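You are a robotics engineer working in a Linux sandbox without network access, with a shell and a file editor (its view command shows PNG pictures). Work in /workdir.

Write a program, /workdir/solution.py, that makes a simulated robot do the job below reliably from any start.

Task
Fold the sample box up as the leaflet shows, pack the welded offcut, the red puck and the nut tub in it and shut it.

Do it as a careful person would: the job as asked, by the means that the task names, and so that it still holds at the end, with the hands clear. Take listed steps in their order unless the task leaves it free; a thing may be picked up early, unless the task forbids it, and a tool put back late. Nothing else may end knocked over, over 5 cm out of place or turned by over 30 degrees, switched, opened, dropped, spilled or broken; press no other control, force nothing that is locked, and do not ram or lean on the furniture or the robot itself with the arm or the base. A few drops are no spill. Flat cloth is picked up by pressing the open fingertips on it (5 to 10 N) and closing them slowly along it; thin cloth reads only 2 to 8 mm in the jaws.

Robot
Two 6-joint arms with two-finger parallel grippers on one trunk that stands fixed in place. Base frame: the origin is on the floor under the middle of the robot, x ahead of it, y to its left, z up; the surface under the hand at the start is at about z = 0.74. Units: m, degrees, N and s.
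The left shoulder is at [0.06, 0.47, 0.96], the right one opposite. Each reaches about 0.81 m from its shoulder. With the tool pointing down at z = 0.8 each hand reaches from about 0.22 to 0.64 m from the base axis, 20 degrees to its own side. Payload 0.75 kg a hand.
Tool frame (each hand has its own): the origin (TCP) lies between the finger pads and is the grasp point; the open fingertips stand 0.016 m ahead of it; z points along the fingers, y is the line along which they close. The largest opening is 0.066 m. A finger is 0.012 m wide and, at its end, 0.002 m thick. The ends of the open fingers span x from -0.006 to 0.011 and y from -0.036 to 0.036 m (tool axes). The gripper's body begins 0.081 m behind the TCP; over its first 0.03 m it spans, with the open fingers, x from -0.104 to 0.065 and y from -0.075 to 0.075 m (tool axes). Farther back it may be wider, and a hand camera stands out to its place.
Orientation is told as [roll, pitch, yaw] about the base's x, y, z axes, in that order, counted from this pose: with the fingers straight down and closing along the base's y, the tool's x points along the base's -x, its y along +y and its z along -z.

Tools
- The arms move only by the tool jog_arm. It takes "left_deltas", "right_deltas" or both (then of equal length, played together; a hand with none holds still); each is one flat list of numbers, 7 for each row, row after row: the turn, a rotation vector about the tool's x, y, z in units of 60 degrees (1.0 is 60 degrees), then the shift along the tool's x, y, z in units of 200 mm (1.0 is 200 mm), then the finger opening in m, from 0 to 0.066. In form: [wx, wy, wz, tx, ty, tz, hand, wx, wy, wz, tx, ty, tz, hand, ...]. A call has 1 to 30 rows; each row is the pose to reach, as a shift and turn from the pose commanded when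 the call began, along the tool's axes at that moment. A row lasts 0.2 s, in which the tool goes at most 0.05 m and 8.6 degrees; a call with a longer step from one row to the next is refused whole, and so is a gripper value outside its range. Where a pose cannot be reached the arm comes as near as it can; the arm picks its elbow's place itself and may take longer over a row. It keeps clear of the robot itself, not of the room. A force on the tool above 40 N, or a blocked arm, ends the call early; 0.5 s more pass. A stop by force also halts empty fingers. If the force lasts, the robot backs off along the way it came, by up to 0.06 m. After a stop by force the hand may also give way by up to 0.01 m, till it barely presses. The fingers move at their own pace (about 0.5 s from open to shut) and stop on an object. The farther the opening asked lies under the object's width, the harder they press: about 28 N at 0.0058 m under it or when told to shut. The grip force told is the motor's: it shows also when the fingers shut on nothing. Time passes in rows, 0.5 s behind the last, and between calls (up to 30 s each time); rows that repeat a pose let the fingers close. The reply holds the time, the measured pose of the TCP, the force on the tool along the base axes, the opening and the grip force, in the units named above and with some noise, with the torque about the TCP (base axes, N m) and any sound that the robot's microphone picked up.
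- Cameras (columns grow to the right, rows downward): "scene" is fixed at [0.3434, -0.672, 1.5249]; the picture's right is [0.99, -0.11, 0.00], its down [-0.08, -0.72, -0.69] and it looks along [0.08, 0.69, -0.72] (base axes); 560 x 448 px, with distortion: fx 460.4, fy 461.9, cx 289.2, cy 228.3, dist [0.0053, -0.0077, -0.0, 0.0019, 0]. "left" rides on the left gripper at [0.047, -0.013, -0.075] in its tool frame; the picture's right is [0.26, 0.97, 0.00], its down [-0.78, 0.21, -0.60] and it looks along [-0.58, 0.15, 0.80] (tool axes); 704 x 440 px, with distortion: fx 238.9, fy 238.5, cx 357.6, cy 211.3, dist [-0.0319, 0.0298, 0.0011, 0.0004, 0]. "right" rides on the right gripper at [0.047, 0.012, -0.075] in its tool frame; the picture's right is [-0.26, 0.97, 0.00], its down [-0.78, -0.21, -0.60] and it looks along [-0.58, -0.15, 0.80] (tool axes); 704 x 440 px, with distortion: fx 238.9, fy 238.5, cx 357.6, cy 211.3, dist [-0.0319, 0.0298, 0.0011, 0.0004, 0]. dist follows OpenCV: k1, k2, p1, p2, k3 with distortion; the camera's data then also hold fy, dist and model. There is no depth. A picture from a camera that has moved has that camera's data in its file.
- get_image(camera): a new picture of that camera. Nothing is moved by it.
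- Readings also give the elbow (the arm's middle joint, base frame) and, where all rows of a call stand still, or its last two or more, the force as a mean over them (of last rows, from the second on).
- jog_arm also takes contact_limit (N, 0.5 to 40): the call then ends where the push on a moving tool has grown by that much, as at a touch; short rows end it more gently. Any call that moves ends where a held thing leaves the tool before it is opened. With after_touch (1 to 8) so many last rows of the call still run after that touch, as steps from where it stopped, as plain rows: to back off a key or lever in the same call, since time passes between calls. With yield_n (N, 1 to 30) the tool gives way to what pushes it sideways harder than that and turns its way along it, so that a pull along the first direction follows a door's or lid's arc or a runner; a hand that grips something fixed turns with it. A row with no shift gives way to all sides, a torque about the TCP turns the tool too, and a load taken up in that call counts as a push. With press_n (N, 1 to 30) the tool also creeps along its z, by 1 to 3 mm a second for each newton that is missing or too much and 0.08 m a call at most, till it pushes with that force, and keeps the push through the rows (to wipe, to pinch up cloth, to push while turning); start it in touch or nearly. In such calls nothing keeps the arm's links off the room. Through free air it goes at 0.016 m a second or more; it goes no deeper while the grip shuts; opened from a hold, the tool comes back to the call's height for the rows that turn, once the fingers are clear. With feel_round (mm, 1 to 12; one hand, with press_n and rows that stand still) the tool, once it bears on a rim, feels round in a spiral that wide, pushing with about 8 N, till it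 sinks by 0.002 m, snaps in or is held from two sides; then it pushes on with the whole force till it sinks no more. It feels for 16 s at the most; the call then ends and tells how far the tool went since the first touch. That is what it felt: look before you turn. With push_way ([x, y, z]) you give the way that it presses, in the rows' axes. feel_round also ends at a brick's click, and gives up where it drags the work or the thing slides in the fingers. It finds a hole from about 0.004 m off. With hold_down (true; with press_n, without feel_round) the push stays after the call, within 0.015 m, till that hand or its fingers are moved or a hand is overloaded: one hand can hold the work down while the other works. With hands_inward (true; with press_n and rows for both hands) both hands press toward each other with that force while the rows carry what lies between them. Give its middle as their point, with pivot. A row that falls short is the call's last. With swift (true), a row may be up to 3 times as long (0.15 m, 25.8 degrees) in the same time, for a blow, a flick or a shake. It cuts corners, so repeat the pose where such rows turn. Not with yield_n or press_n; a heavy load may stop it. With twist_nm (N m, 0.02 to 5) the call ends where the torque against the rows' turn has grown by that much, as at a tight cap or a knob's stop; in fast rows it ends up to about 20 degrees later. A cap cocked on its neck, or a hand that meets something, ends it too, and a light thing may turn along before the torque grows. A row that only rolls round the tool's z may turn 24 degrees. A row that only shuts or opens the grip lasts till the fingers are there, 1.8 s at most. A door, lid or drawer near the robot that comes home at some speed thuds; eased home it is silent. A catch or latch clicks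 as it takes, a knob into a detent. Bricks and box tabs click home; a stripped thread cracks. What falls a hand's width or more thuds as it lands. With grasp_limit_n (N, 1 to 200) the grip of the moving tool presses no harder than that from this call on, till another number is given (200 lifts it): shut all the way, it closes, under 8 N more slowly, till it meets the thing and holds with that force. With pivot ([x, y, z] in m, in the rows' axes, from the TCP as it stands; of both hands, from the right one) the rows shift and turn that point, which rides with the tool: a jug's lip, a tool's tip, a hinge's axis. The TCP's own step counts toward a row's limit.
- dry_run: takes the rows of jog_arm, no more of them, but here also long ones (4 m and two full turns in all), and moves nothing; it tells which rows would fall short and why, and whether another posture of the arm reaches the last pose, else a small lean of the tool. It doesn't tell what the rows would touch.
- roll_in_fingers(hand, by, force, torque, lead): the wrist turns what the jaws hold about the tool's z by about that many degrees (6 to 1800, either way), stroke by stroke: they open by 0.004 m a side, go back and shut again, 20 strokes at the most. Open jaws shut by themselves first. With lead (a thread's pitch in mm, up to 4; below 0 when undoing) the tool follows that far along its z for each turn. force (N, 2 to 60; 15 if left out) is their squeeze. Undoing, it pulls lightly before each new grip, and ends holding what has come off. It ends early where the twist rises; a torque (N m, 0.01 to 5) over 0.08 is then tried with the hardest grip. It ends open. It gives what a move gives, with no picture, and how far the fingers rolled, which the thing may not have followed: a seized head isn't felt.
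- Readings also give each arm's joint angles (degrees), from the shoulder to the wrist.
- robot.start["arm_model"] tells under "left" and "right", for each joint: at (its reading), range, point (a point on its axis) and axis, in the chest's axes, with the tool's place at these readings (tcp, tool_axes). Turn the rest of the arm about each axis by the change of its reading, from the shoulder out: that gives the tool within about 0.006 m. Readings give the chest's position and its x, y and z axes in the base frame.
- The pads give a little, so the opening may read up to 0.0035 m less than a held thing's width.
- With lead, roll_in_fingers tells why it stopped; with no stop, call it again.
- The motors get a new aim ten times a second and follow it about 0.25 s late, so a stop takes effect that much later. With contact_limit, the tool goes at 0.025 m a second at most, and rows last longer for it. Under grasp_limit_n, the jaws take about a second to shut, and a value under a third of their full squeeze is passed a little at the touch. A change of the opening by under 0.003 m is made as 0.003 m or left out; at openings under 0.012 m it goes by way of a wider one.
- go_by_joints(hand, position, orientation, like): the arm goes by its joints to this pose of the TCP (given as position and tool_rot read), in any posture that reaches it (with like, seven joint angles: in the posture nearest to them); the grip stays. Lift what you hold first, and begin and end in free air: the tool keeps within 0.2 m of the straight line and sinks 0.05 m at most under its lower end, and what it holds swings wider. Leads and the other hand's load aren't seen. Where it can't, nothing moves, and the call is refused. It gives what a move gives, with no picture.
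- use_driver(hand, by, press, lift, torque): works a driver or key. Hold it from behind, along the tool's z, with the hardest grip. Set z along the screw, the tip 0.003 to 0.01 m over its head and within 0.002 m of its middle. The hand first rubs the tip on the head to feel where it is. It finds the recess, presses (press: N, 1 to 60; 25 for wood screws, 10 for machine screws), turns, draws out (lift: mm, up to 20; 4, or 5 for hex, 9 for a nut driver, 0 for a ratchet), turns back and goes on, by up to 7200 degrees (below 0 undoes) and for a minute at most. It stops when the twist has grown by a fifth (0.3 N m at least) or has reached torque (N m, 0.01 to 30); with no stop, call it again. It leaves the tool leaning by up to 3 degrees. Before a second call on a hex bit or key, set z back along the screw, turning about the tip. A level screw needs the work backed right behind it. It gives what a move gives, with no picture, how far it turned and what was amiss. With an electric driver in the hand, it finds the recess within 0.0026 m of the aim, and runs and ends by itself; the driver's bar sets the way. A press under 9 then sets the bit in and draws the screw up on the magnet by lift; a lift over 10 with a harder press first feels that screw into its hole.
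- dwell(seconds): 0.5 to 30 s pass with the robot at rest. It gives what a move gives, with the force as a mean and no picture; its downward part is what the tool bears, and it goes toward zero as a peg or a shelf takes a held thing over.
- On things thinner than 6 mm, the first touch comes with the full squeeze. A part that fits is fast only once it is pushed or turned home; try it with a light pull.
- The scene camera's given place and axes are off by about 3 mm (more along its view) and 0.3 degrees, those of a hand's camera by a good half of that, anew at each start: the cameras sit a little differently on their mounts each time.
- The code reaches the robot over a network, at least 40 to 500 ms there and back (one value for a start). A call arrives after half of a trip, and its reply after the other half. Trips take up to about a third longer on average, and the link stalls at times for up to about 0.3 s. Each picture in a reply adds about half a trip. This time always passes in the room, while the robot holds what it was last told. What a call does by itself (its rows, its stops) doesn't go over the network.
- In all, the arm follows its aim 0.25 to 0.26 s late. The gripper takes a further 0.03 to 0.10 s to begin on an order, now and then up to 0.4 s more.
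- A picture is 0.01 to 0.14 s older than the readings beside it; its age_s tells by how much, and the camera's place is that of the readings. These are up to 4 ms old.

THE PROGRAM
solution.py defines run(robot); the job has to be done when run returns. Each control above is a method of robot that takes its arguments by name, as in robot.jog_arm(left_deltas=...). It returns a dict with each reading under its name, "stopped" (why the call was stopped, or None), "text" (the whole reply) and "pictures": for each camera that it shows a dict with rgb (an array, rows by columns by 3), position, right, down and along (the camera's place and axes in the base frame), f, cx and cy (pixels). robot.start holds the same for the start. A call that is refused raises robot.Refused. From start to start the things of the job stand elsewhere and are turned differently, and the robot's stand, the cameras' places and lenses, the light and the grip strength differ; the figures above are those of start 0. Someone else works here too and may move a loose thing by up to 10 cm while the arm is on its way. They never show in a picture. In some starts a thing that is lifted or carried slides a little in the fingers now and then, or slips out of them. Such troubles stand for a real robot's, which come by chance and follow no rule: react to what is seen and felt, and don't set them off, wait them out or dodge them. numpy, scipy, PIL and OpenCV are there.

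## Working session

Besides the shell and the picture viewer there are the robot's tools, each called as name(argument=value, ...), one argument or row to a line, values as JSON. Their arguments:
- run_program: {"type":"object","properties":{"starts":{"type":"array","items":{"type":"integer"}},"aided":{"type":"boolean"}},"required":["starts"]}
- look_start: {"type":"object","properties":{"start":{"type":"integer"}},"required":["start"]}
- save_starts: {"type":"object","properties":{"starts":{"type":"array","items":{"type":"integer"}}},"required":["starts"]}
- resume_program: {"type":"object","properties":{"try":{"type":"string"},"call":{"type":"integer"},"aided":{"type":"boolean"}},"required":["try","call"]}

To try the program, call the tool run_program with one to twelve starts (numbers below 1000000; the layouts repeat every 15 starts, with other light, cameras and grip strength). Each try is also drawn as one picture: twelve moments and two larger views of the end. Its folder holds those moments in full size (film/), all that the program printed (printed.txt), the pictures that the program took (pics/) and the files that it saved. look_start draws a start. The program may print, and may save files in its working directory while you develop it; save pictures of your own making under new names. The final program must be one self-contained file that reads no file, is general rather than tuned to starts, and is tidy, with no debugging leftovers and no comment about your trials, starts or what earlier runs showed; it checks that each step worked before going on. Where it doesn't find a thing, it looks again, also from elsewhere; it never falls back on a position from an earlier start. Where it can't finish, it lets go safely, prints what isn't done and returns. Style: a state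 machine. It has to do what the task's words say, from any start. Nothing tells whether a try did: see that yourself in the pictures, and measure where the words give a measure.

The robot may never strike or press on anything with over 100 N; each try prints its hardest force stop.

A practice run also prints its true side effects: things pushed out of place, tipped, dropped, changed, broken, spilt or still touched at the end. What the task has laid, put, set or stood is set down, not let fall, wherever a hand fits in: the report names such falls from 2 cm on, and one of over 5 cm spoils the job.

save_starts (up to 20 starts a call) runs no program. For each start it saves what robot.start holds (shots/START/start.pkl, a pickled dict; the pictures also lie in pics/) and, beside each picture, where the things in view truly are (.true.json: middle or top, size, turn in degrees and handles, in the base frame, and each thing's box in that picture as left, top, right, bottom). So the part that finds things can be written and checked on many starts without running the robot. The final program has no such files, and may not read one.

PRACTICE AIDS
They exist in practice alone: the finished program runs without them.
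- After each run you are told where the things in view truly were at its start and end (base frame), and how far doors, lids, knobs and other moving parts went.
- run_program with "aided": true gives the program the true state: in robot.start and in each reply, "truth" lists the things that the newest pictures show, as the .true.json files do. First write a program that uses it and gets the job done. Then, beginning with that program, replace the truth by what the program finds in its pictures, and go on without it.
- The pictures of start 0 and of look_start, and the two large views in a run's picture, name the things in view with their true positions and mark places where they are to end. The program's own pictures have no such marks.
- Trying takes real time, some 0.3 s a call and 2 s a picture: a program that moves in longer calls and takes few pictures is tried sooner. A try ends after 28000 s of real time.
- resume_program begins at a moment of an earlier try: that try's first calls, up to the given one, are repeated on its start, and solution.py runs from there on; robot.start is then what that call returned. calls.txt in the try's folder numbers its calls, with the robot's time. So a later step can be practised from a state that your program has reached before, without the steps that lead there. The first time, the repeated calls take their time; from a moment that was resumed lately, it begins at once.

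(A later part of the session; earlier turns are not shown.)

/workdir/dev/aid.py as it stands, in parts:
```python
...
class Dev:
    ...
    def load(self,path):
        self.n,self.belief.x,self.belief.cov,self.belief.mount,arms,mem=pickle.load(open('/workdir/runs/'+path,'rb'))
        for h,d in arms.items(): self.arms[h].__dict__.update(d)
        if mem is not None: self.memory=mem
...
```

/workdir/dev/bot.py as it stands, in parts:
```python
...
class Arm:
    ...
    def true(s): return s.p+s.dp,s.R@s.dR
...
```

```bash
cd /workdir; sed -n 1,300p dev/steps.py
```

```text
from core import *
import itertools

# ---------------------------------------------------------------- skills

PRESS = 19.0      # holds the card down whichever way the joints' friction acts
LEVEL = -1.0      # the roll at which one fingertip is on the card and the other just over the table
GAPE = 58.0       # the opening with which the fingers go down over a wall
NOTHING = np.zeros((0, 4))


def surface_points(number, spacing=11):
    grid = np.mgrid[-121:121:spacing, -141:233:spacing].reshape(2, -1).T
    grid = grid[inside(PANELS[NAMES[number]].outline, grid)]
    return np.r_[np.c_[grid, np.full(len(grid), CARD / 2)], EDGE_POINT[EDGE_PANEL == number][::2]]


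SURFACE = {name: surface_points(number) for number, name in enumerate(NAMES)}


def other(hand):
    return 'left' if hand == 'right' else 'right'


def kind(name):
    return name if isinstance(name, str) else name[0]


def outward(name):
    """The way from a panel's crease to its far edge on the flat blank."""
    return np.cross(Z, PANELS[name].axis)


def length(name):
    return ((PANELS[name].outline - PANELS[name].pivot[:2]) @ outward(name)[:2]).max()


def crease_spots(name, beyond=0.0):
    """Places along a crease at which to work on it, so far beyond it."""
    places = {'side': (0, -35, 35), 'wing': (160, 145, 175), 'front ear': (98,), 'back ear': (101,)}.get(kind(name), (0, -40, 40))
    along = abs(PANELS[name].axis) * (name[1] if 'ear' in kind(name) else 1)
    return [PANELS[name].pivot * [1, 1, 0] + along * place + outward(name) * beyond for place in places]


def parked(hand):
    side = np.sign(SHOULDER[hand][1])
    return Aim([330, side * 330, 980], rot(Z * -side * 30) @ FINGERS_DOWN, OPEN)


def carried(aim, before, after):
    """The aim that lies to the box after a change as it did before."""
    return Aim(after.to_world(before.to_box(aim.p)), after.axes @ before.axes.T @ aim.R, aim.opening, aim.push)


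def leaning(hand, point, lean, swing=0.0):
    """Tool axes with the wrist leaned from over a point toward the shoulder, or `swing` beside that way."""
    way = point - SHOULDER[hand]
    return rot(Z * (atan2(way[1], way[0]) + swing)) @ rot(-Y * lean) @ FINGERS_DOWN


def within_reach(hand, aim):
    """The aim, drawn toward the shoulder if it lies too far from it."""
    excess = stretch(hand, aim.p, aim.R) - 592
    return aim.but(unit(SHOULDER[hand] - (aim.p - WRIST_TO_TCP * aim.R[:, 2])) * excess) if excess > 0 else aim


def swept(aims):
    return np.concatenate([hand_spheres(aim) for aim in aims])


def ranked(options):
    """The options (room, cost, plan) that have room, the best mix of room and cost first."""
    return sorted((option for option in options if option[0] > 0), key=lambda option: option[1] - min(option[0], 30))


def best(options, what):
    options = ranked(options)
    if not options:
        raise Trouble(f'no room to {what}')
    return options[0][2]


class Straddle:
    """Folding a flap up with one hand: one finger pins the panel that the flap is hinged to, and the
    other takes the flap's edge along by friction while the hand rolls about the pinning fingertip."""

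    def __init__(self, name, hand, spot, lean, flip):
        self.name, self.hand, self.spot, self.lean, self.flip = name, hand, spot, lean, flip
        self.outward, self.length = outward(name), length(name)
        self.most = 38 if 'ear' in kind(name) else 30
        self.begin_at(0)

    def begin_at(self, angle):
        self.start = max(angle, 0)
        self.inset = min(59.5 - self.length * cos(self.start) - 3 * sin(self.start), max(self.length + 3, 30))

    def aim(self, belief, roll, opening, lift=0.0, push=PRESS):
        R = tool_axes(belief.axes @ self.outward, self.lean, -roll, self.flip)
        pin = belief.to_world(self.spot - self.outward * self.inset + Z * (CARD + lift))
        return touch(pin, R, opening, -self.flip, -Z * push)

    def edge(self, angle, short=0.0):
        """The flap's outer face at its edge, or `short` of it, from the pinning fingertip: outward and up."""
        radius = self.length - short
        return vec(self.inset + radius * cos(angle) + 1.5 * sin(angle), radius * sin(angle) - 1.5 - 1.5 * cos(angle))

    def grip(self, angle):
        """Roll and opening that bring the flap to an angle."""
        edge, depth = self.edge(angle), min(self.edge(self.start)[1] + CARD, 14)
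        roll = np.clip(atan2(edge[1], edge[0]) - np.degrees(np.arcsin(min(1, depth / np.linalg.norm(edge)))), LEVEL, self.most)
        if angle - roll > 90:
            roll = min(atan2(*self.edge(angle, depth)[::-1]), self.most)
            return roll, self.inset * (cos(roll) + sin(roll) * cos(angle - roll) / sin(angle - roll)) + 1.5
        return roll, edge @ [cos(roll), sin(roll)] - 0.1 * (edge @ [-sin(roll), cos(roll)])

    def stroke(self, belief, goal):
        """The aims of one stroke and the angle it gets to: the edge sticks to the pad until the flap is well ahead of the roll."""
        end = next(angle for angle in range(int(self.start), 181) if angle >= goal or self.grip(angle)[0] >= self.most)
        if end - self.most > 58:
            end = goal
        grips = [self.grip(angle) for angle in np.linspace(self.start, end, int((end - self.start) / 7) + 2)]
        return [self.aim(belief, roll, max(opening - 4, 3)) for roll, opening in grips], end

    def outline(self, belief):
        return [self.aim(belief, LEVEL, OPEN, 45), self.aim(belief, LEVEL, OPEN), self.aim(belief, self.most, OPEN), self.aim(belief, self.most, 3)]


class Hands(Body):
    """What the hands can do with the box."""

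    def __init__(self, robot):
        super().__init__(robot)
        self.surroundings = NOTHING

    def box_points(self, angles=None, without=None):
        """What stands up of the box, as small spheres."""
        placed = place_panels({**self.belief.angles, **(angles or {})}, self.belief.origin, self.belief.axes)
        points = np.concatenate([SURFACE[name] @ R.T + t for name, (R, t) in placed.items() if without not in chain(name)])
        points = points[points[:, 2] > self.belief.origin[2] + 12]
        return np.c_[points, np.full(len(points), CARD / 2)] if len(points) else np.array([[0,0,0,1.]])

    def room(self, hand, aims, obstacles):
        obstacles = np.r_[self.surroundings, obstacles]
        least = np.inf
        for aim in aims:
            least = min(least, freedom(hand, aim, obstacles))
            if least <= 0:
                break
        return least

    def travel(self, goals, height=None):
        """Take the hands through free air to the goals: up, across by their joints, and down."""
        height = height or self.box_points()[:, 2].max() + 35
        paths = {}
        for hand, goal in goals.items():
            start = self.aim(hand).but(push=np.zeros(3))
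            ends = [within_reach(hand, aim.but(Z * max(0, height - min(aim.fingertip(1)[2], aim.fingertip(-1)[2])))) for aim in (start, goal)]
            a, b = (inverse(hand, aim.p, aim.R) for aim in ends)
            paths[hand] = [ends[0]]
            for share in np.linspace(0, 1, 7)[1:]:
                R = forward(hand, a + (b - a) * share)[1]
                paths[hand].append(within_reach(hand, Aim(ends[0].p + (ends[1].p - ends[0].p) * share, R, goal.opening)))
            paths[hand].append(goal)
        self.move(paths, step=32, turn=7, stay=1, free=True, grasp_limit_n=200)

    def park(self, *hands):
        goals = {hand: parked(hand) for hand in hands if np.linalg.norm(self.aim(hand).p - parked(hand).p) > 20}
        if goals:
            self.travel(goals)

    def approach(self, hand, aim, height):
        """Bring a hand over an aim and look; returns the aim, moved along with what the look has corrected."""
        before = self.belief.copy()
        self.travel({hand: within_reach(hand, aim.but(Z * height, push=np.zeros(3)))})
        self.look(hand)
        return carried(aim, before, self.belief)

    def let_up(self, hand, lift=0.0):
        """Take a press off, and the fingers up by `lift`."""
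        eased = self.aim(hand).but(push=np.zeros(3))
        self.move({hand: [eased, within_reach(hand, eased.but(Z * lift))]}, step=15, free=lift > 10, stay=1)

    def let_go(self, hand, opening=GAPE):
        self.move({hand: [self.aim(hand).but(opening=opening, push=np.zeros(3))]}, stay=2)
        self.let_up(hand, 50)

    # ---- pressing

    def plan_pin(self, hand, spots, obstacles):
        """The ways in which a hand's closed fingers can press on one of some spots of the flat card."""
        for spot, lean, swing, spin in itertools.product(spots, (0, 12, 22, 32, 42), (0, -25, 25, -50, 50), (0, -45, 45)):
            if lean or not swing:
                point = self.belief.to_world(spot + Z * CARD)
                aim = touch(point, leaning(hand, point, lean, swing) @ rot(Z * spin), 0, push=-Z * PRESS)
                yield self.room(hand, [aim, aim.but(Z * 45)], obstacles), 0.25 * lean + 0.05 * abs(swing) + 0.05 * abs(spin), aim

    def press(self, hand, aim):
        aim = self.approach(hand, aim, 45)
        eased = aim.but(push=np.zeros(3))
        self.reach({hand: eased.but(Z * 7)}, within=2.5, step=15)
        self.move({hand: [eased, aim]}, step=4, stay=1)
        self.report('pressed', hand)

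    # ---- pinching

    def pinch_aims(self, name, rolls=(0, 12, 24)):
        """The ways in which a hand can take a raised side wall or ear by its faces, each with its cost."""
        across = self.belief.axes @ outward(name)
        spots = [spot + X * name[1] * 4 for spot in crease_spots(name)] if 'ear' in kind(name) else crease_spots(name)
        for spot, lean, roll, flip in itertools.product(spots, range(-50, 51, 10), rolls, (1, -1)):
            point = self.belief.to_world(spot + Z * 6 + outward(name) * 4 * sin(roll))
            yield 0.25 * abs(lean) + 0.5 * roll, touch(point, tool_axes(across, lean, roll, flip), 0)

    def handles(self):
        angle = self.belief.angle
        return [name for name in HINGES if angle(name) > 55 and (kind(name) == 'side' or 'ear' in kind(name) and angle(PANELS[name].parent) < 5)]

    def pinch(self, hand, aim, opening=GAPE):
        aim = self.approach(hand, aim.but(opening=opening), 50)
        self.reach({hand: aim}, within=2, step=15)
        self.move({hand: [aim.but(opening=0)]}, stay=2)
        self.report('pinched', hand)
        if self.arms[hand].opening < 0.5:
            raise Trouble('the fingers closed on nothing')

    # ---- folding a flap with one hand

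    def plan_straddle(self, name):
        obstacles = self.box_points(without=name)
        options = []
        for hand, (rank, spot), lean, flip in itertools.product(HANDS, enumerate(crease_spots(name)), (0, -10, 10, -18, 18, -25, 25, -32, 32), (1, -1)):
            fold = Straddle(name, hand, spot, lean, flip)
            options.append((self.room(hand, fold.outline(self.belief), obstacles), 0.6 * abs(lean) + 3 * (rank > 0), fold))
        return options

    def straddle(self, name, goal, enough):
        """Fold a flap toward `goal`, stroke by stroke, until it stays at `enough`."""
        belief, fold = self.belief, best(self.plan_straddle(name), f'fold the {kind(name)}')
        hand = fold.hand
        print('   straddle', hand, fold.spot, fold.lean, fold.flip)
        self.park(other(hand))
        fold.begin_at(belief.angle(name))
        self.travel({hand: fold.aim(belief, LEVEL, OPEN, 45, 0)})
        self.look(hand)
        for _ in range(7):
            fold.begin_at(belief.angle(name))
            self.reach({hand: fold.aim(belief, LEVEL, OPEN, 8, 0)}, step=15)
            if fold.start < 5:
                self.look(hand)
            self.move({hand: [fold.aim(belief, LEVEL, OPEN, 0, 0), fold.aim(belief, LEVEL, OPEN)]}, step=4, stay=1)
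            self.report('pinned', hand, True)
            path, end = fold.stroke(belief, goal)
            rolled = fold.aim(belief, fold.grip(fold.start)[0], OPEN)
            self.move({hand: [rolled, path[0]]}, turn=4, step=5, stay=2, grasp_limit_n=9)
            self.move({hand: path}, turn=4, step=5, stay=3, grasp_limit_n=9 if end < 100 else 22)
            self.report(f'stroke to {end}', hand)
            freed = path[-1].but(path[-1].R[:, 1] * fold.flip * (OPEN - path[-1].opening) / 2, OPEN, np.zeros(3))
            self.move({hand: [freed, freed.but(Z * 12), fold.aim(belief, LEVEL, OPEN, 22, 0)]}, step=8, stay=1, free=True, grasp_limit_n=200)
            belief.loosen(3, 1.5)
            self.look(hand, name, np.arange(fold.start, max(0.5 * end, fold.start) + 12, 11))
            self.report('rest', hand, True)
            if belief.angle(name) >= enough:
                return self.let_up(hand, 30)
        raise Trouble(f'the {kind(name)} does not stay up')

    # ---- moving the blank by a handle

    def carry(self, place):
        """Slide the box on the table to a place (x, y, heading)."""
        belief, steps = self.belief, []
        start = belief.x[[0, 1, 5]]
        for share in np.linspace(0, 1, 5):
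            steps.append(belief.copy())
            steps[-1].x[[0, 1, 5]] = start + share * vec(*(place[:2] - start[:2]), wrap(place[2] - start[2]))
        obstacles = self.box_points()
        hand, aim = best(((min(self.room(hand, [aim.but(opening=GAPE)], obstacles),
                               self.room(hand, [carried(aim, belief, step) for step in steps[2::2]], NOTHING)), cost, (hand, aim))
                          for handle in self.handles() for hand in HANDS for cost, aim in self.pinch_aims(handle)), 'move the box')
        self.park(other(hand))
        self.pinch(hand, aim)
        held = self.aim(hand)
        self.move({hand: [carried(held, belief, step).but(Z * 2) for step in steps] + [carried(held, belief, steps[-1])]}, step=12, turn=4, stay=1)
        self.let_go(hand)
        belief.x[[0, 1, 5]] = steps[-1].x[[0, 1, 5]]
        belief.loosen(6, 4)
        self.look(hand)
        self.report('carried', hand, True)

    # ---- breaking a fresh crease with both hands

    def swing(self, aim, name, angles, share):
        """The aims that carry a pinched point round a crease, with the hand taking a share of the turn."""
        pivot, axis = self.belief.to_world(PANELS[name].pivot), self.belief.axes @ PANELS[name].axis
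        return [Aim(pivot + rot(axis * angle) @ (aim.p - pivot), rot(axis * angle * share) @ aim.R, aim.opening) for angle in angles]

    def swung_points(self, name, angle):
        pivot, axis = self.belief.to_world(PANELS[name].pivot), self.belief.axes @ PANELS[name].axis
        points = self.box_points()
        swung = pivot + (points[:, :3] - pivot) @ rot(axis * angle).T
        return np.r_[points, np.c_[swung, points[:, 3]][swung[:, 2] > TABLE]]
```

```bash
cd /workdir; sed -n 300,500p dev/steps.py; cat dev/roll.py
```

```text
        return np.r_[points, np.c_[swung, points[:, 3]][swung[:, 2] > TABLE]]

    def plan_bend(self, name, handle, angle, share):
        lifted = name in chain(handle)
        angles = np.linspace(0, angle if lifted else -angle, 9)
        spots = crease_spots(name, -45) + crease_spots(name, -57) if lifted else crease_spots(name, 7)
        flat, raised = self.box_points(), self.box_points({name: angle}) if lifted else self.swung_points(name, -angle)
        grips = ranked((min(self.room(hand, [aim.but(opening=GAPE)], flat), self.room(hand, self.swing(aim, name, angles[4::4], share), NOTHING)),
                        cost, (hand, aim)) for hand in HANDS for cost, aim in self.pinch_aims(handle))
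        options = []
        for room, cost, (hand, aim) in sum(([g for g in grips if g[2][0] == hand][:7:2] for hand in HANDS), []):
            obstacles = np.r_[raised, swept(self.swing(aim.but(opening=GAPE), name, angles[::2], share))]
            options += [(min(room, o[0]), cost + o[1] - min(room,30) - min(o[0],30), (hand, aim, o[2])) for o in self.plan_pin(other(hand), spots, obstacles)]
        return options

    def bend(self, name, handle, angle, share):
        """One hand pins the card on one side of a crease, and the other swings what is on its other side by a handle."""
        belief = self.belief
        lifted = name in chain(handle)
        angles = np.linspace(0, angle if lifted else -angle, 9)
        options = self.plan_bend(name, handle, angle, share)
        hand, grip, pin = best(options, f'bend the {kind(name)}')
        print('   bend', name, hand, belief.to_box(grip.fingertip()), grip.R[:, 2] @ belief.axes * 10, 'pin', belief.to_box(pin.fingertip()), pin.R[:, 2] @ belief.axes * 10, ranked(options)[0][0])
        before = belief.copy()
        self.park(other(hand))
        self.pinch(hand, grip)
        self.press(other(hand), carried(pin, before, belief))
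        path = self.swing(self.aim(hand), name, angles, share)
        for part in (path[1:4], path[4:7], path[7:]):
            self.move({hand: part}, step=12, turn=4, stay=1)
            self.report('swung', [hand, other(hand)])
        self.move({hand: path[:2:-1] if lifted else path[::-1]}, step=15, stay=1)
        self.let_go(hand)
        self.let_up(other(hand), 50)
        belief.loosen(4, 2)
        belief.expect(name, 0.45 * angle if lifted else 12, 10)
        self.look(other(hand))
        self.look(hand)
        self.report('bent', None, True)

    # ---- ears

    def ear_point(self, name, angle, face):
        """Where the middle of the closed fingers is, level with an ear's top edge, when they touch its outer (-1) or inner face."""
        R, t = place_panels({PANELS[name].parent: 90, name: angle}, self.belief.origin, self.belief.axes)[name]
        pivot = PANELS[name].pivot
        return R @ vec(name[1] * 116, pivot[1] + np.sign(pivot[1]) * 29, CARD / 2 + 10.5 * face) + t

    def ear_path(self, hand, name, angles, lean, face):
        R = leaning(hand, self.ear_point(name, 70, face), lean)
        return [Aim.tip(self.ear_point(name, angle, face) + R[:, 2] * 19, R, 0) for angle in angles]

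    def plan_ear(self, name, start, end):
        wall = PANELS[name].parent
        obstacles = self.box_points({wall: 90})
        options = []
        for holder in HANDS:
            hand = other(holder)
            grips = ranked((self.room(holder, [aim.but(opening=GAPE)], obstacles), cost, aim) for cost, aim in self.pinch_aims(wall, (0,)))
            for lean in range(0, 45, 6):
                path = self.ear_path(hand, name, np.linspace(start, end, 4), lean, np.sign(start - end))
                own, needed = self.room(hand, path, obstacles), swept(path)
                options += [(min(own, room, 2 * gap_between(needed, hand_spheres(grip))), cost + 0.5 * lean, (holder, grip, lean))
                            for room, cost, grip in grips]
        return options

    def turn_ear(self, name, end):
        """One hand holds the side wall upright and down, and the other pushes its ear round."""
        belief, wall = self.belief, PANELS[name].parent
        face = 1 if end < belief.angle(name) else -1
        start = belief.angle(name) + 18 * face
        holder, grip, lean = best(self.plan_ear(name, start, end), f'turn the {kind(name)}')
        hand = other(holder)
        print('   ear', name, holder, belief.to_box(grip.fingertip()), grip.R[:, 2] @ belief.axes * 10, 'lean', lean)
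        self.park(hand)
        self.pinch(holder, grip)
        self.move({holder: [self.aim(holder).but(-Z * 3), self.aim(holder).but(-Z * 3, push=-Z * 15)]}, stay=1)
        rest = belief.angle(wall)
        belief.expect(wall, 88, 6)
        belief.loosen(3, 2)
        self.travel({hand: self.ear_path(hand, name, [start], lean, face)[0].but(Z * 40)})
        self.look(hand)
        self.reach({hand: self.ear_path(hand, name, [start], lean, face)[0]}, within=3, step=15)
        self.report('beside ear', hand, True)
        for part in np.array_split(np.linspace(start, end, 13)[1:], 3):
            self.shove({hand: self.ear_path(hand, name, part, lean, face)}, step=8)
            self.report('pushed', hand)
        back = self.ear_path(hand, name, [end + 45 * face], lean, face)[0]
        self.move({hand: [back, within_reach(hand, back.but(Z * 45))]}, step=12, free=True)
        self.let_go(holder)
        belief.expect(name, 72 if face < 0 else 0, 12)
        belief.expect(wall, max(rest, 50), 8)
        belief.loosen(3, 2)
        self.look(hand)
        self.look(holder)
        self.report('ear', None, True)

    def plan_tuck(self, name, start, end):
        obstacles, others = self.box_points(), self.box_points(without=PANELS[name].parent)
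        options = []
        for hand in HANDS:
            for lean in range(0, 45, 6):
                path = self.ear_path(hand, name, np.linspace(start, end, 4), lean, -1)
                own = self.room(hand, path, others)
                if own > 0:
                    spots = [vec(x * name[1], -22, 0) for x in (-50, 0, 45)]
                    options += [(min(own, room), cost + 0.5 * lean, (hand, lean, pin))
                                for room, cost, pin in self.plan_pin(other(hand), spots, np.r_[obstacles, swept(path)])]
        return options

    def tuck_ear(self, name, end):
        belief = self.belief
        start = belief.angle(name) - 22
        hand, lean, pin = best(self.plan_tuck(name, start, end), f'turn the {kind(name)}')
        print('   tuck', name, hand, lean, belief.to_box(pin.fingertip()), pin.R[:, 2] @ belief.axes * 10)
        self.park(hand)
        self.press(other(hand), pin)
        self.travel({hand: self.ear_path(hand, name, [start], lean, -1)[0].but(Z * 40)})
        self.look(hand)
        self.reach({hand: self.ear_path(hand, name, [start], lean, -1)[0]}, within=3, step=15)
        for part in np.array_split(np.linspace(start, end, 13)[1:], 3):
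            self.shove({hand: self.ear_path(hand, name, part, lean, -1)}, step=8)
            self.report('pushed', hand)
        self.move({hand: self.ear_path(hand, name, [end], lean, -1)}, stay=1)
        self.report('pushed', hand)
        back = self.ear_path(hand, name, [end - 50], lean, -1)[0]
        self.move({hand: [back, within_reach(hand, back.but(Z * 45))]}, step=12, free=True)
        self.let_up(other(hand), 50)
        belief.expect(name, 82, 10)
        belief.loosen(3, 2)
        self.look(hand)
        self.report('ear', None, True)

    # ---- the lid

    def plan_hold(self, hand, s, lid, obstacles):
        """The ways in which a hand can hold a side wall down while the lid comes over as far as `lid`."""
        now, then = self.box_points(None, ('side', s)), self.box_points({'back': 90, 'lid': lid}, ('side', s))
        for y, lean, flip in itertools.product((10, -5, -20), (-55, -45, -35, -25, 25, 35, 45, 55), (1, -1)):
            aim = touch(self.belief.to_world(vec(84 * s, y, 21)), tool_axes(self.belief.axes @ X, lean, 0, flip), 0)
            yield min(self.room(hand, [aim.but(opening=36)], np.r_[now, obstacles]), self.room(hand, [aim], then)), 0.1 * abs(lean) - 0.3 * y, aim

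    def hold(self, hand, aim):
        self.pinch(hand, aim, 36)
        self.move({hand: [self.aim(hand).but(push=-Z * 14)]}, stay=1)

    def lid_path(self, R, x, stations, push=0.0):
        """Closed fingers push the lid's end with their side while it leans out, and then its face with their tip."""
        behind = self.belief.axes[:, 1]
        side = unit(behind - R[:, 2] * (behind @ R[:, 2]))
        aims = []
        for back, lid, gap in stations:
            axes, shift = place_panels({'back': back, 'lid': lid}, self.belief.origin, self.belief.axes)['lid']
            if axes[:, 2] @ R[:, 2] < 0.4:
                aims.append(Aim.tip(axes @ vec(x, 204, 0) + shift + R[:, 2] * 16 + side * 10 + behind * gap, R, 0))
            else:
                aims.append(touch(axes @ vec(x, 190, -gap) + shift, R, 0, push=-Z * push, normal=-axes[:, 2]))
        return aims

    def lid_stations(self, end):
        back, lid = self.belief.angle('back'), self.belief.angle('lid')
        return [(back, lid, 30)] + [(back + (90 - back) * k, lid + max(15 - lid, 0) * k, 0) for k in (0, 0.2, 0.4, 0.6, 0.8, 1)] \
            + [(90, max(angle, lid), 0) for angle in range(26, end + 1, 12)]

    def plan_push(self, hand, x, stations):
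        obstacles = self.box_points()
        for lean, swing, spin in itertools.product((25, 35, 45), (0, -25, 25, -50, 50), (0, -45, 45)):
            R = leaning(hand, self.belief.to_world(vec(x, 60, 0)), lean, swing) @ rot(Z * spin)
            if -R[:, 2] @ self.belief.axes[:, 1] > 0.35:
                path = self.lid_path(R, x, stations[::2] + stations[-1:])
                yield min(self.room(hand, path[:1], obstacles), self.room(hand, path, NOTHING)), 0.05 * abs(swing) + 0.05 * abs(spin), R

    def push_lid(self, hand, R, x, stations):
        self.travel({hand: self.lid_path(R, x, stations)[0].but(Z * 35)})
        self.look(hand)
        path = self.lid_path(R, x, stations)
        self.reach({hand: path[0]}, within=3)
        for aim in path[1:]:
            self.move({hand: [aim]}, step=10)
            self.report('lid', HANDS)
        return path

    def plan_shut(self, end):
        stations = self.lid_stations(end)
        options = []
        for hand, s in itertools.product(HANDS, (1, -1)):
            for room, cost, R in ranked(self.plan_push(hand, 20 * s, stations + [(90, 90, 0)]))[:3]:
                needed = swept(self.lid_path(R, 20 * s, stations[-3:]))
                options += [(min(room, o[0]), cost + o[1] - min(room,30) - min(o[0],30), (hand, R, s, o[2],room,o[0])) for o in self.plan_hold(other(hand), s, end, needed)]
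        return options

    def start_shut(self, end):
        B=self.belief
        hand,R,s,hold,r1,r2=best(self.plan_shut(end),'shut'); print(hand,R[:,2]@B.axes*10,s,B.to_box(hold.fingertip()),hold.R[:,2]@B.axes*10,r1,r2)
        self.park(hand)
        self.hold(other(hand),hold)
        return hand,R,s,self.push_lid(hand,R,20*s,self.lid_stations(end))
from steps import *
def dirn(a): return vec(0,-cos(a),sin(a))
def strip(front,top,inner,r):
    """point of the inner wall's outer face and its normal"""
    d=front+top+inner
    return PANELS['front'].pivot+37.2*dirn(front)+6.7*dirn(front+top)+r*dirn(d)+1.5*dirn(d-90),dirn(d-90)
def at(u,z): return vec(0,-59.2-u,z),Z
def roll_path(B,s,flip,end_lean):
    """s: the side that the trailing finger holds"""
    def aim(spot,turn,roll,lean,opening,x=42):
        across=B.axes@(X*s*cos(turn)-Y*sin(turn))
        return touch(B.to_world(spot[0]+X*s*x),tool_axes(across,-s*lean,roll,flip),opening,-flip,normal=B.axes@spot[1])
    P={}
    P['lift']=[aim(at(98,3),0,0,30,0),aim(at(73,4),0,0,30,0)]+[aim(strip(f,0,0,r),0,0,l,0) for f,r,l in ((20,27,30),(35,26,30),(50,26,28),(65,26,26),(80,26,24),(90,26,22))]
    P['over']=[aim(strip(91,t,12,26),0,r,l,o) for t,r,l,o in ((3,6,16,30),(18,13,10,66),(33,20,5,66),(48,25,2,66),(60,25,2,66))]
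    P['side']=[aim(strip(91,62,12,26),0,25,2,48),aim(strip(91,78,12,26),0,18,4,45),aim(strip(90,90,14,26),0,10,6,43)]
    P['pivot']=[aim(strip(90,90,14,26),t,10,6+(end_lean-6)*t/90,o) for t,o in ((0,66),(30,66),(60,66),(90,66),(90,40))]
    P['die']=[aim(at(u,z),90,r,end_lean,o) for u,z,r,o in ((-28,27,8,34),(-25,21,5,30),(-23,16,3,27),(-22,11,0,26),(-22,5,0,26))]
    P['shut']=[aim(at(-3.5,5),90,0,end_lean,0)]
    return P
def plan(b,hand,s):
    B=b.belief; out=[]
    for flip in (1,-1):
        for el in (10,0,-10,-20,-30):
            P=roll_path(B,s,flip,el); allp=sum(P.values(),[])
            r=b.room(hand,allp,NOTHING)
            if r<=0: continue
            ob=np.r_[b.box_points({('side',-s):90}),swept(allp[::2])]
            g=ranked((min(r,b.room(other(hand),[a.but(opening=GAPE)],ob)),c+0.2*abs(el),(flip,el,a)) for c,a in b.pinch_aims(('side',-s),(0,)))
            out+=g[:1]
    return out
```

```bash
cd /workdir; cat dev/aid.py dev/head.py dev/mock.py dev/dry.py p.sh; cat runs/055_start13/solution.py
```

```text
import os,pickle,re,sys
from core import *
import core
np.set_printoptions(precision=1,suppress=True,linewidth=220)
KNOWN=set(['stopped','text','time','chest position','chest axes','truth','pictures','arm_model','taken','stops so far'])
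TRUE={'front':'front wall','top':'wall top','inner':'inner wall','back':'back wall','lid':'lid','flap':'lid flap'}
for s,n in ((1,'right'),(-1,'left')):
    TRUE['side',s]=n+' side'; TRUE['front ear',s]=n+' front ear'; TRUE['back ear',s]=n+' back ear'; TRUE['wing',s]=n+' lid wing'
def short(k): return k if isinstance(k,str) else ''.join(w[0] for w in k[0].split()).upper()+'+-'[k[1]<0]
def draw(belief,view,path,scale=1):
    im=cv2.resize(view.rgb.astype(np.uint8)[...,::-1].copy(),None,fx=scale,fy=scale,interpolation=cv2.INTER_CUBIC)
    idx,px,n,_,oc=belief.edges(view,np.zeros((6,STATE_SIZE)))
    for i,p,o in zip(idx,px,oc):
        cv2.circle(im,tuple(int(v) for v in np.round(((p+.5)*scale-.5)*4)),3,((255,0,0) if o else (0,255,255)) if i in view.fitting else (0,0,255),-1,cv2.LINE_AA,2)
    cv2.imwrite(path,im)
class Dev:
    """mixin: logging, truth, saved shots, resume"""
    def call(self,control,**kw):
        r=super().call(control,**kw); self.n=getattr(self,'n',0)+1; self.last=r
        if r.get('truth'): self.T={t['name'].replace('sample box ',''):t for t in r['truth']}
        ex={k:v for k,v in r.items() if k not in KNOWN and not k.startswith(('left_','right_')) and 'joints allow' not in k}
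        for l in r.get('text','').split('\n'):
            if re.search('sound|click|thud|heard|micro',l): print('   SOUND',self.n,l[:120])
        if ex or r.get('stopped'): print('   !!',self.n,str(r.get('stopped') or ex)[:150])
        if 'left_force' in r:
            with open('log.pkl','ab') as f: pickle.dump((self.n,control,{h:(a.q,a.sent.copy(),a.way.copy(),a.push,a.force,np.array(r[h+'_wrist_torque']),a.opening,r[h+'_grasp_force'],a.resting) for h,a in self.arms.items()},self.true_angles()),f)
        return r
    def picture(self,camera):
        p=super().picture(camera); self.lastpic=p; return p
    def look(self,camera,*a,**k):
        before=self.belief.copy(); v=super().look(camera,*a,**k)
        pickle.dump(dict(cam=camera,pic=self.lastpic,q={h:a.q for h,a in self.arms.items()},o={h:a.opening for h,a in self.arms.items()},x=before.x,cov=before.cov,mount=before.mount,after=self.belief.x,truth=getattr(self,'T',None)),open(f'look_{self.n:03d}.pkl','wb'))
        draw(self.belief,v,f'look_{self.n:03d}.jpg')
        return v
    def true_angles(self): return {k:self.T[v]['now'] for k,v in TRUE.items() if v in getattr(self,'T',{})}
    def report(self,tag='',hand=None,est=False):
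        A=self.true_angles(); P=self.__dict__.setdefault('told',{}); s=''
        for k,a in A.items():
            e=self.belief.angle(k); off=est and abs(e-a)>4
            if abs(a-P.get(k,0))>2.4 or off: s+=f' {short(k)}={a:.0f}'+(f'({e:.0f})' if off else ''); P[k]=a
        t=getattr(self,'T',{}).get('sample box')
        if t:
            c=np.r_[1000*np.array(t['centre']),t['yaw']]
            if abs(c-P.get('box',0)).max()>3: s+=f" box{c.round().astype(int)}"; P['box']=c
            d=self.belief.x[[0,1,5]]-c[[0,1,3]]; d[2]=wrap(d[2])
            if est and abs(d).max()>5: s+=f' OFF{d}'
        for h in ([hand] if isinstance(hand,str) else hand or []):
            a=self.actual(h); m=self.aim(h); i=lambda v:np.round(v).astype(int)
            s+=f' |{h[0]} e{i((a.p-m.p)@self.belief.axes)} o{a.opening:.1f} F{i(self.arms[h].force@self.belief.axes)}'
        print(f'[{self.n}] {tag}:{s}')
    def seed(self):
        self.n=0; st=self.robot.start; self.T={t['name'].replace('sample box ',''):t for t in st['truth']}
        k=int(re.search(r'start(\d+)',os.getcwd()).group(1))%15
        self.belief.reset([0,1,5],np.load('/workdir/dev/true_start_pose.npy')[k],[3,3,1])
        for h in HANDS: self.belief.mount[h]=calibrate_mount(h,st['pictures'][h],66)
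    def save(self):
        pickle.dump((self.n,self.belief.x,self.belief.cov,self.belief.mount,{h:dict(a.__dict__) for h,a in self.arms.items()},getattr(self,'memory',None)),open(f'state_{self.n:03d}.pkl','wb')); print('   saved',self.n)
    def load(self,path):
        self.n,self.belief.x,self.belief.cov,self.belief.mount,arms,mem=pickle.load(open('/workdir/runs/'+path,'rb'))
        for h,d in arms.items(): self.arms[h].__dict__.update(d)
        if mem is not None: self.memory=mem
class DevBody(Dev,Body): pass
def down(heading,lean=0,spin=0): return rot(Z*heading)@rot(-Y*lean)@FINGERS_DOWN@rot(Z*spin)
def tips(b,h,tag=''):
    a=b.actual(h); o=[]; B=b.belief
    for fi in (-1,1):
        c=B.to_box(np.array([(x,y*fi,0) for x in (-4.8,4.8) for y in (0,2.6)])@a.R.T+a.fingertip(fi))
        o.append(np.r_[B.to_box(a.fingertip(fi))[:2],c[:,2].min()])
    A=' '.join(f'{short(k)}={v:.0f}' for k,v in b.true_angles().items() if abs(v)>0.9)
    t=getattr(b,'T',{}).get('sample box',dict(centre=[],yaw=0))
    print(f'[{b.n}]',tag,o[0],o[1],f"o={a.opening:.1f}/{b.arms[h].aimed_opening:.1f} g={b.arms[h].grip}",'F',b.arms[h].force@B.axes,A,[round(1000*v) for v in t['centre']],t['yaw'])
import sys; sys.path.insert(0,'/workdir/dev')
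from aid import *
from steps import *
class D(Dev,Hands): pass
def run(robot):
    try: job(robot)
    except Trouble as e: print('TROUBLE',e)
    print(' '*3000)
FE,BE,SN,SF,WN,WF,FF,BF=('front ear',-1),('back ear',-1),('side',-1),('side',1),('wing',-1),('wing',1),('front ear',1),('back ear',1)
"""kinematic stand-in: no physics, the belief's expectations are taken as true"""
import sys,pickle,time; sys.path.insert(0,'/workdir/dev')
from core import *
np.set_printoptions(precision=0,suppress=True,linewidth=220)
class R0:
    def __init__(s,k): s.start=pickle.load(open(f'/workdir/shots/{k}/start.pkl','rb'))
class Mock:
    t=0; n=0; quiet=True
    def call(self,control,**kw):
        self.n+=1
        if control=='jog_arm':
            self.t+=0.7+0.2*max(len(v)//7 for k,v in kw.items() if k.endswith('deltas'))
            for k,v in kw.items():
                if k.endswith('deltas'):
                    r=np.array(v).reshape(-1,7); d=np.diff(np.r_[np.zeros((1,7)),r],axis=0)
                    if np.linalg.norm(d[:,3:6],axis=1).max()*200>50: print('!! step too long',np.linalg.norm(d[:,3:6],axis=1)*200)
                    Rs=[np.eye(3)]+[rot(x*60) for x in r[:,:3]]
                    if max(np.linalg.norm(rotvec(a.T@b)) for a,b in zip(Rs,Rs[1:]))>8.6: print('!! turn too long')
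            for a in self.arms.values(): a.q=a.resting.copy(); a.opening=a.aimed_opening
            g=gap_between(*[hand_spheres(self.actual(h)) for h in HANDS])
            if g<3: print('!! hands gap',round(g))
        return {'stopped':None}
    def look(self,*a,**k): self.t+=0.3
    def picture(self,*a,**k): pass
    def report(self,tag='',*a,**k):
        if not self.quiet: print(tag)
    def save(self): print('  t',round(self.t),'n',self.n)
    def seed(self):
        self.belief.reset([0,1,5],np.load('/workdir/dev/true_start_pose.npy')[self.k],[3,3,1])
def make(cls,k):
    b=type('M',(Mock,cls),{})(R0(k)); b.k=k; return b
def why(hand,aim,ob=np.zeros((0,4))):
    q=inverse(hand,aim.p,aim.R); sp=hand_spheres(aim); c,r=sp[:,:3],sp[:,3]
    m=dict(reach=590-stretch(hand,aim.p,aim.R),plate=(np.hypot(np.maximum(c[:,0]-177,0),np.maximum(c[:,2]-830,0))-r).min()-18,table=3*((c[:,2]-r).min()-TABLE-6),obst=2*gap_between(sp,ob))
    for j,v in enumerate(2*np.minimum(q-EASY_RANGE[:,0],EASY_RANGE[:,1]-q)): m[f'q{j}({q[j]:.0f})']=v
    k=min(m,key=m.get); return m[k],k
def worst(hand,aims,ob=np.zeros((0,4))):
    v,k=min(why(hand,a,ob) for a in aims); return f'{k}:{v:.0f}'
"""run solution.py's job() on the kinematic stand-in"""
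from mock import *
import aid, importlib, os
sys.path.insert(0,'/workdir'); import solution
class M(Mock,solution.D):
    def look(self,camera,name=None,guesses=()):
        self.t+=.3
        if name: self.belief.expect(name,max(guesses)-8,1)
    def call(self,control,**kw):
        r=Mock.call(self,control,**kw)
        for a in self.arms.values(): a.opening=max(a.opening,1.8)
        return r
    def true_angles(self): return {k:self.belief.angle(k) for k in HINGES}
solution.D=M; M.k=int(sys.argv[1]) if len(sys.argv)>1 else 13
try: solution.job(R0(M.k))
except Trouble as e: print('TROUBLE',e)
#!/bin/bash
# print the printed.txt of the newest N runs
for d in $(ls -d runs/* | tail -${1:-1}); do echo "== $d"; grep -v '^ *$' $d/printed.txt | cut -c1-${2:-230}; done
import sys; sys.path.insert(0,'/workdir/dev')
from aid import *
from steps import *
class D(Dev,Hands): pass
def run(robot):
    try: job(robot)
    except Trouble as e: print('TROUBLE',e)
    print(' '*3000)
FE,BE,SN,SF,WN,WF,FF,BF=('front ear',-1),('back ear',-1),('side',-1),('side',1),('wing',-1),('wing',1),('front ear',1),('back ear',1)
def job(robot):
    b=D(robot); b.load('053_start13/state_613.pkl'); B=b.belief
    hand,o='left','right'
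    def show(): print('      ',[b.true_angles().get(k) for k in ('back','lid','flap',WN,WF)])
    stations=b.lid_stations(62)
    opts=[]
    for room,cost,R in ranked(b.plan_push(hand,0,stations+[(90,90,0)]))[:5]:
        need=np.r_[swept(b.lid_path(R,0,stations[-2:]+[(90,82,0)])),b.box_points({'back':90,'lid':50},'front')]
        for x,lean,swing,spin in itertools.product((0,-25,25),(42,52),(0,-25,25,-50,50),(0,-45,45,-90,90)):
            pt=B.to_world(vec(x,-56,40)); Q=leaning(o,pt,lean,swing)@rot(Z*spin)
            if Q[:,2]@B.axes[:,1]>0.6:
                a=touch(pt,Q,0); r=b.room(o,[a],need)
                opts.append((min(room,r),cost+0.05*abs(spin)+0.2*abs(x)-min(room,30)-min(r,30),(R,Q,x,room,r)))
    R,Q,x,r1,r2=best(opts,'x'); print(R[:,2]@B.axes*10,Q[:,2]@B.axes*10,Q[:,1]@B.axes*10,x,r1,r2)
    b.park(hand); b.press(o,touch(B.to_world(vec(x,-56,40)),Q,0,push=-Z*17)); tips(b,o)
    b.push_lid(hand,R,0,b.lid_stations(62)); b.arms[hand].lean_in()
    b.shove({hand:b.lid_path(R,0,[(90,62,0)])}); b.report('62',HANDS); b.memory=(R,Q,x); b.save()
    def guide(y,z): return touch(B.to_world(vec(x,y,z)),Q,0,normal=-B.axes[:,1])
    b.let_up(o); b.shove({o:[guide(-58,49)]},step=6); b.report('off',HANDS)
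    b.shove({hand:b.lid_path(R,0,[(90,69,0)])},step=6); b.report('69',HANDS); show()
    b.shove({o:[guide(-46,49)]},step=4); b.report('guide',HANDS); show(); b.picture(o)
    for st in [(88,75,0),(88,81,0)]:
        b.shove({hand:b.lid_path(R,0,[st])},step=5); b.report(f'{st}',HANDS); show()
    b.move({o:[guide(-75,60)]},free=True); b.picture(o); b.save()
    b.shove({hand:b.lid_path(R,0,[(90,88,0)])},step=5); b.report('88',hand); show()
    for f in (8,16):
        b.move({hand:b.lid_path(R,0,[(90,90,0)],f)},stay=2); b.report(f'press {f}',hand); show()
    b.save()
    b.let_up(hand,15); b.report('up',hand); b.let_up(hand,60); b.report('up',hand)
    b.picture(o); b.picture('scene'); b.report('end',hand)
```

```bash
cd /workdir; ls v | head -80; ls start0/pics; cat start0/pics/000_scene.true.json 2>/dev/null | head -c 6000
```

```text
L00.png
L01.png
L02.png
L03.png
L04.png
L05.png
L06.png
L07.png
L08.png
L09.png
L10.png
L11.png
L12.png
L13.png
L14.png
a.png
all_a.png
all_b.png
avg0.png
blank10.png
layouts.png
leaf10.png
m.png
000_left.json
000_left.png
000_right.json
000_right.png
000_scene.json
000_scene.png
```

View /workdir/v/leaf10.png

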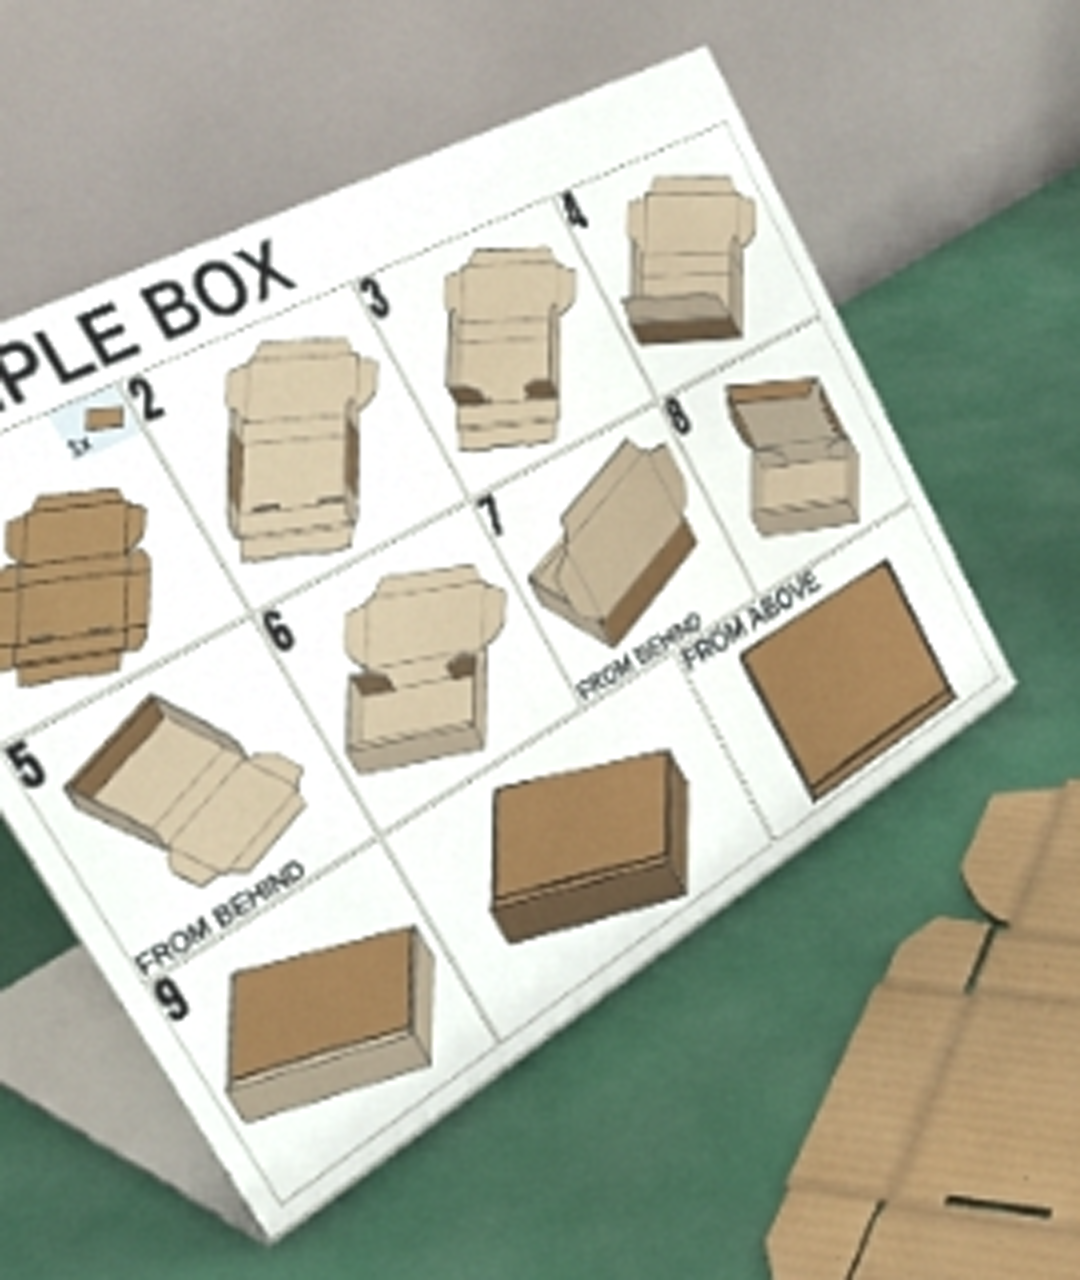

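```bash
cd /workdir; ls shots/13 shots/13/pics; python3 - <<'E'
import json,glob
for f in glob.glob('shots/13/pics/*scene*.true.json'):
    d=json.load(open(f))
    for t in (d if isinstance(d,list) else d.get('things',d)):
        print(json.dumps(t)[:420])
E
```

```text
shots/13:
pics
start.pkl

shots/13/pics:
000_left.json
000_left.png
000_left.true.json
000_right.json
000_right.png
000_right.true.json
000_scene.json
000_scene.png
000_scene.true.json
{"name": "sample box", "centre": [0.418, -0.005, 0.741], "size": [0.168, 0.118, 0.003], "yaw": -11.0, "tilt": 0, "foot_top_z": [0.74, 0.743], "box": [259, 248, 354, 322]}
{"name": "welded offcut", "centre": [0.452, -0.307, 0.751], "size": [0.05, 0.04, 0.022], "yaw": 140.0, "tilt": 0, "foot_top_z": [0.74, 0.762]}
{"name": "sample box inside", "top": [0.418, -0.003, 0.743], "size": [0.141, 0.081], "yaw": -11.0}
{"name": "red puck", "centre": [0.405, -0.23, 0.75], "size": [0.04, 0.04, 0.02], "yaw": -86.0, "tilt": 0, "foot_top_z": [0.74, 0.76], "box": [371, 343, 382, 352]}
{"name": "nut tub", "centre": [0.454, 0.294, 0.753], "size": [0.042, 0.042, 0.026], "yaw": -41.0, "tilt": 0, "foot_top_z": [0.74, 0.766], "box": [221, 187, 239, 206]}
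{"name": "sample box left back ear", "centre": [0.333, 0.091, 0.741], "handles": [[0.343, 0.104, 0.741]], "moves": "turns", "axis": [0.98, -0.2, 0.0], "pivot": [0.328, 0.07, 0.741], "now": 0.0, "shut_open": [90.0, 0.0], "box": [239, 269, 258, 290]}
{"name": "sample box left lid wing", "centre": [0.357, 0.163, 0.741], "handles": [[0.351, 0.172, 0.741]], "moves": "turns", "axis": [0.2, 0.98, 0.0], "pivot": [0.37, 0.158, 0.741], "now": 0.0, "shut_open": [90.0, 0.0], "box": [221, 237, 250, 268]}
{"name": "sample box left side", "centre": [0.317, 0.015, 0.741], "moves": "turns", "axis": [0.2, 0.98, 0.0], "pivot": [0.335, 0.012, 0.741], "now": 0.0, "shut_open": [90.0, 0.0], "box": [244, 282, 287, 330]}
{"name": "sample box back wall", "centre": [0.433, 0.071, 0.741], "moves": "turns", "axis": [0.98, -0.2, 0.0], "pivot": [0.429, 0.053, 0.741], "now": -0.0, "shut_open": [90.0, 0.0], "box": [250, 237, 323, 282]}
{"name": "sample box inner wall", "centre": [0.394, -0.124, 0.741], "handles": [[0.392, -0.134, 0.741]], "moves": "turns", "axis": [-0.98, 0.2, 0.0], "pivot": [0.397, -0.106, 0.741], "now": 0.0, "shut_open": [90.0, 0.0], "box": [300, 302, 374, 351]}
{"name": "sample box lid", "centre": [0.447, 0.142, 0.741], "moves": "turns", "axis": [0.98, -0.2, 0.0], "pivot": [0.437, 0.089, 0.741], "now": -0.0, "shut_open": [90.0, 0.0], "box": [229, 208, 312, 268]}
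{"name": "sample box wall top", "centre": [0.398, -0.103, 0.741], "moves": "turns", "axis": [-0.98, 0.2, 0.0], "pivot": [0.399, -0.099, 0.741], "now": -0.0, "shut_open": [90.0, 0.0], "box": [298, 299, 365, 337]}
{"name": "sample box front wall", "centre": [0.402, -0.081, 0.741], "moves": "turns", "axis": [-0.98, 0.2, 0.0], "pivot": [0.406, -0.063, 0.741], "now": -0.0, "shut_open": [90.0, 0.0], "box": [288, 286, 365, 337]}
{"name": "sample box lid flap", "centre": [0.461, 0.209, 0.741], "handles": [[0.462, 0.216, 0.741]], "moves": "turns", "axis": [0.98, -0.2, 0.0], "pivot": [0.458, 0.195, 0.741], "now": 0.0, "shut_open": [90.0, 0.0], "box": [230, 203, 286, 235]}
{"name": "sample box left front ear", "centre": [0.302, -0.062, 0.741], "handles": [[0.306, -0.08, 0.741]], "moves": "turns", "axis": [-0.98, 0.2, 0.0], "pivot": [0.306, -0.039, 0.741], "now": 0.0, "shut_open": [90.0, 0.0], "box": [272, 321, 298, 345]}
{"name": "sample box right front ear", "centre": [0.503, -0.102, 0.741], "handles": [[0.495, -0.118, 0.741]], "moves": "turns", "axis": [-0.98, 0.2, 0.0], "pivot": [0.508, -0.08, 0.741], "now": -0.0, "shut_open": [90.0, 0.0], "box": [355, 278, 376, 301]}
```

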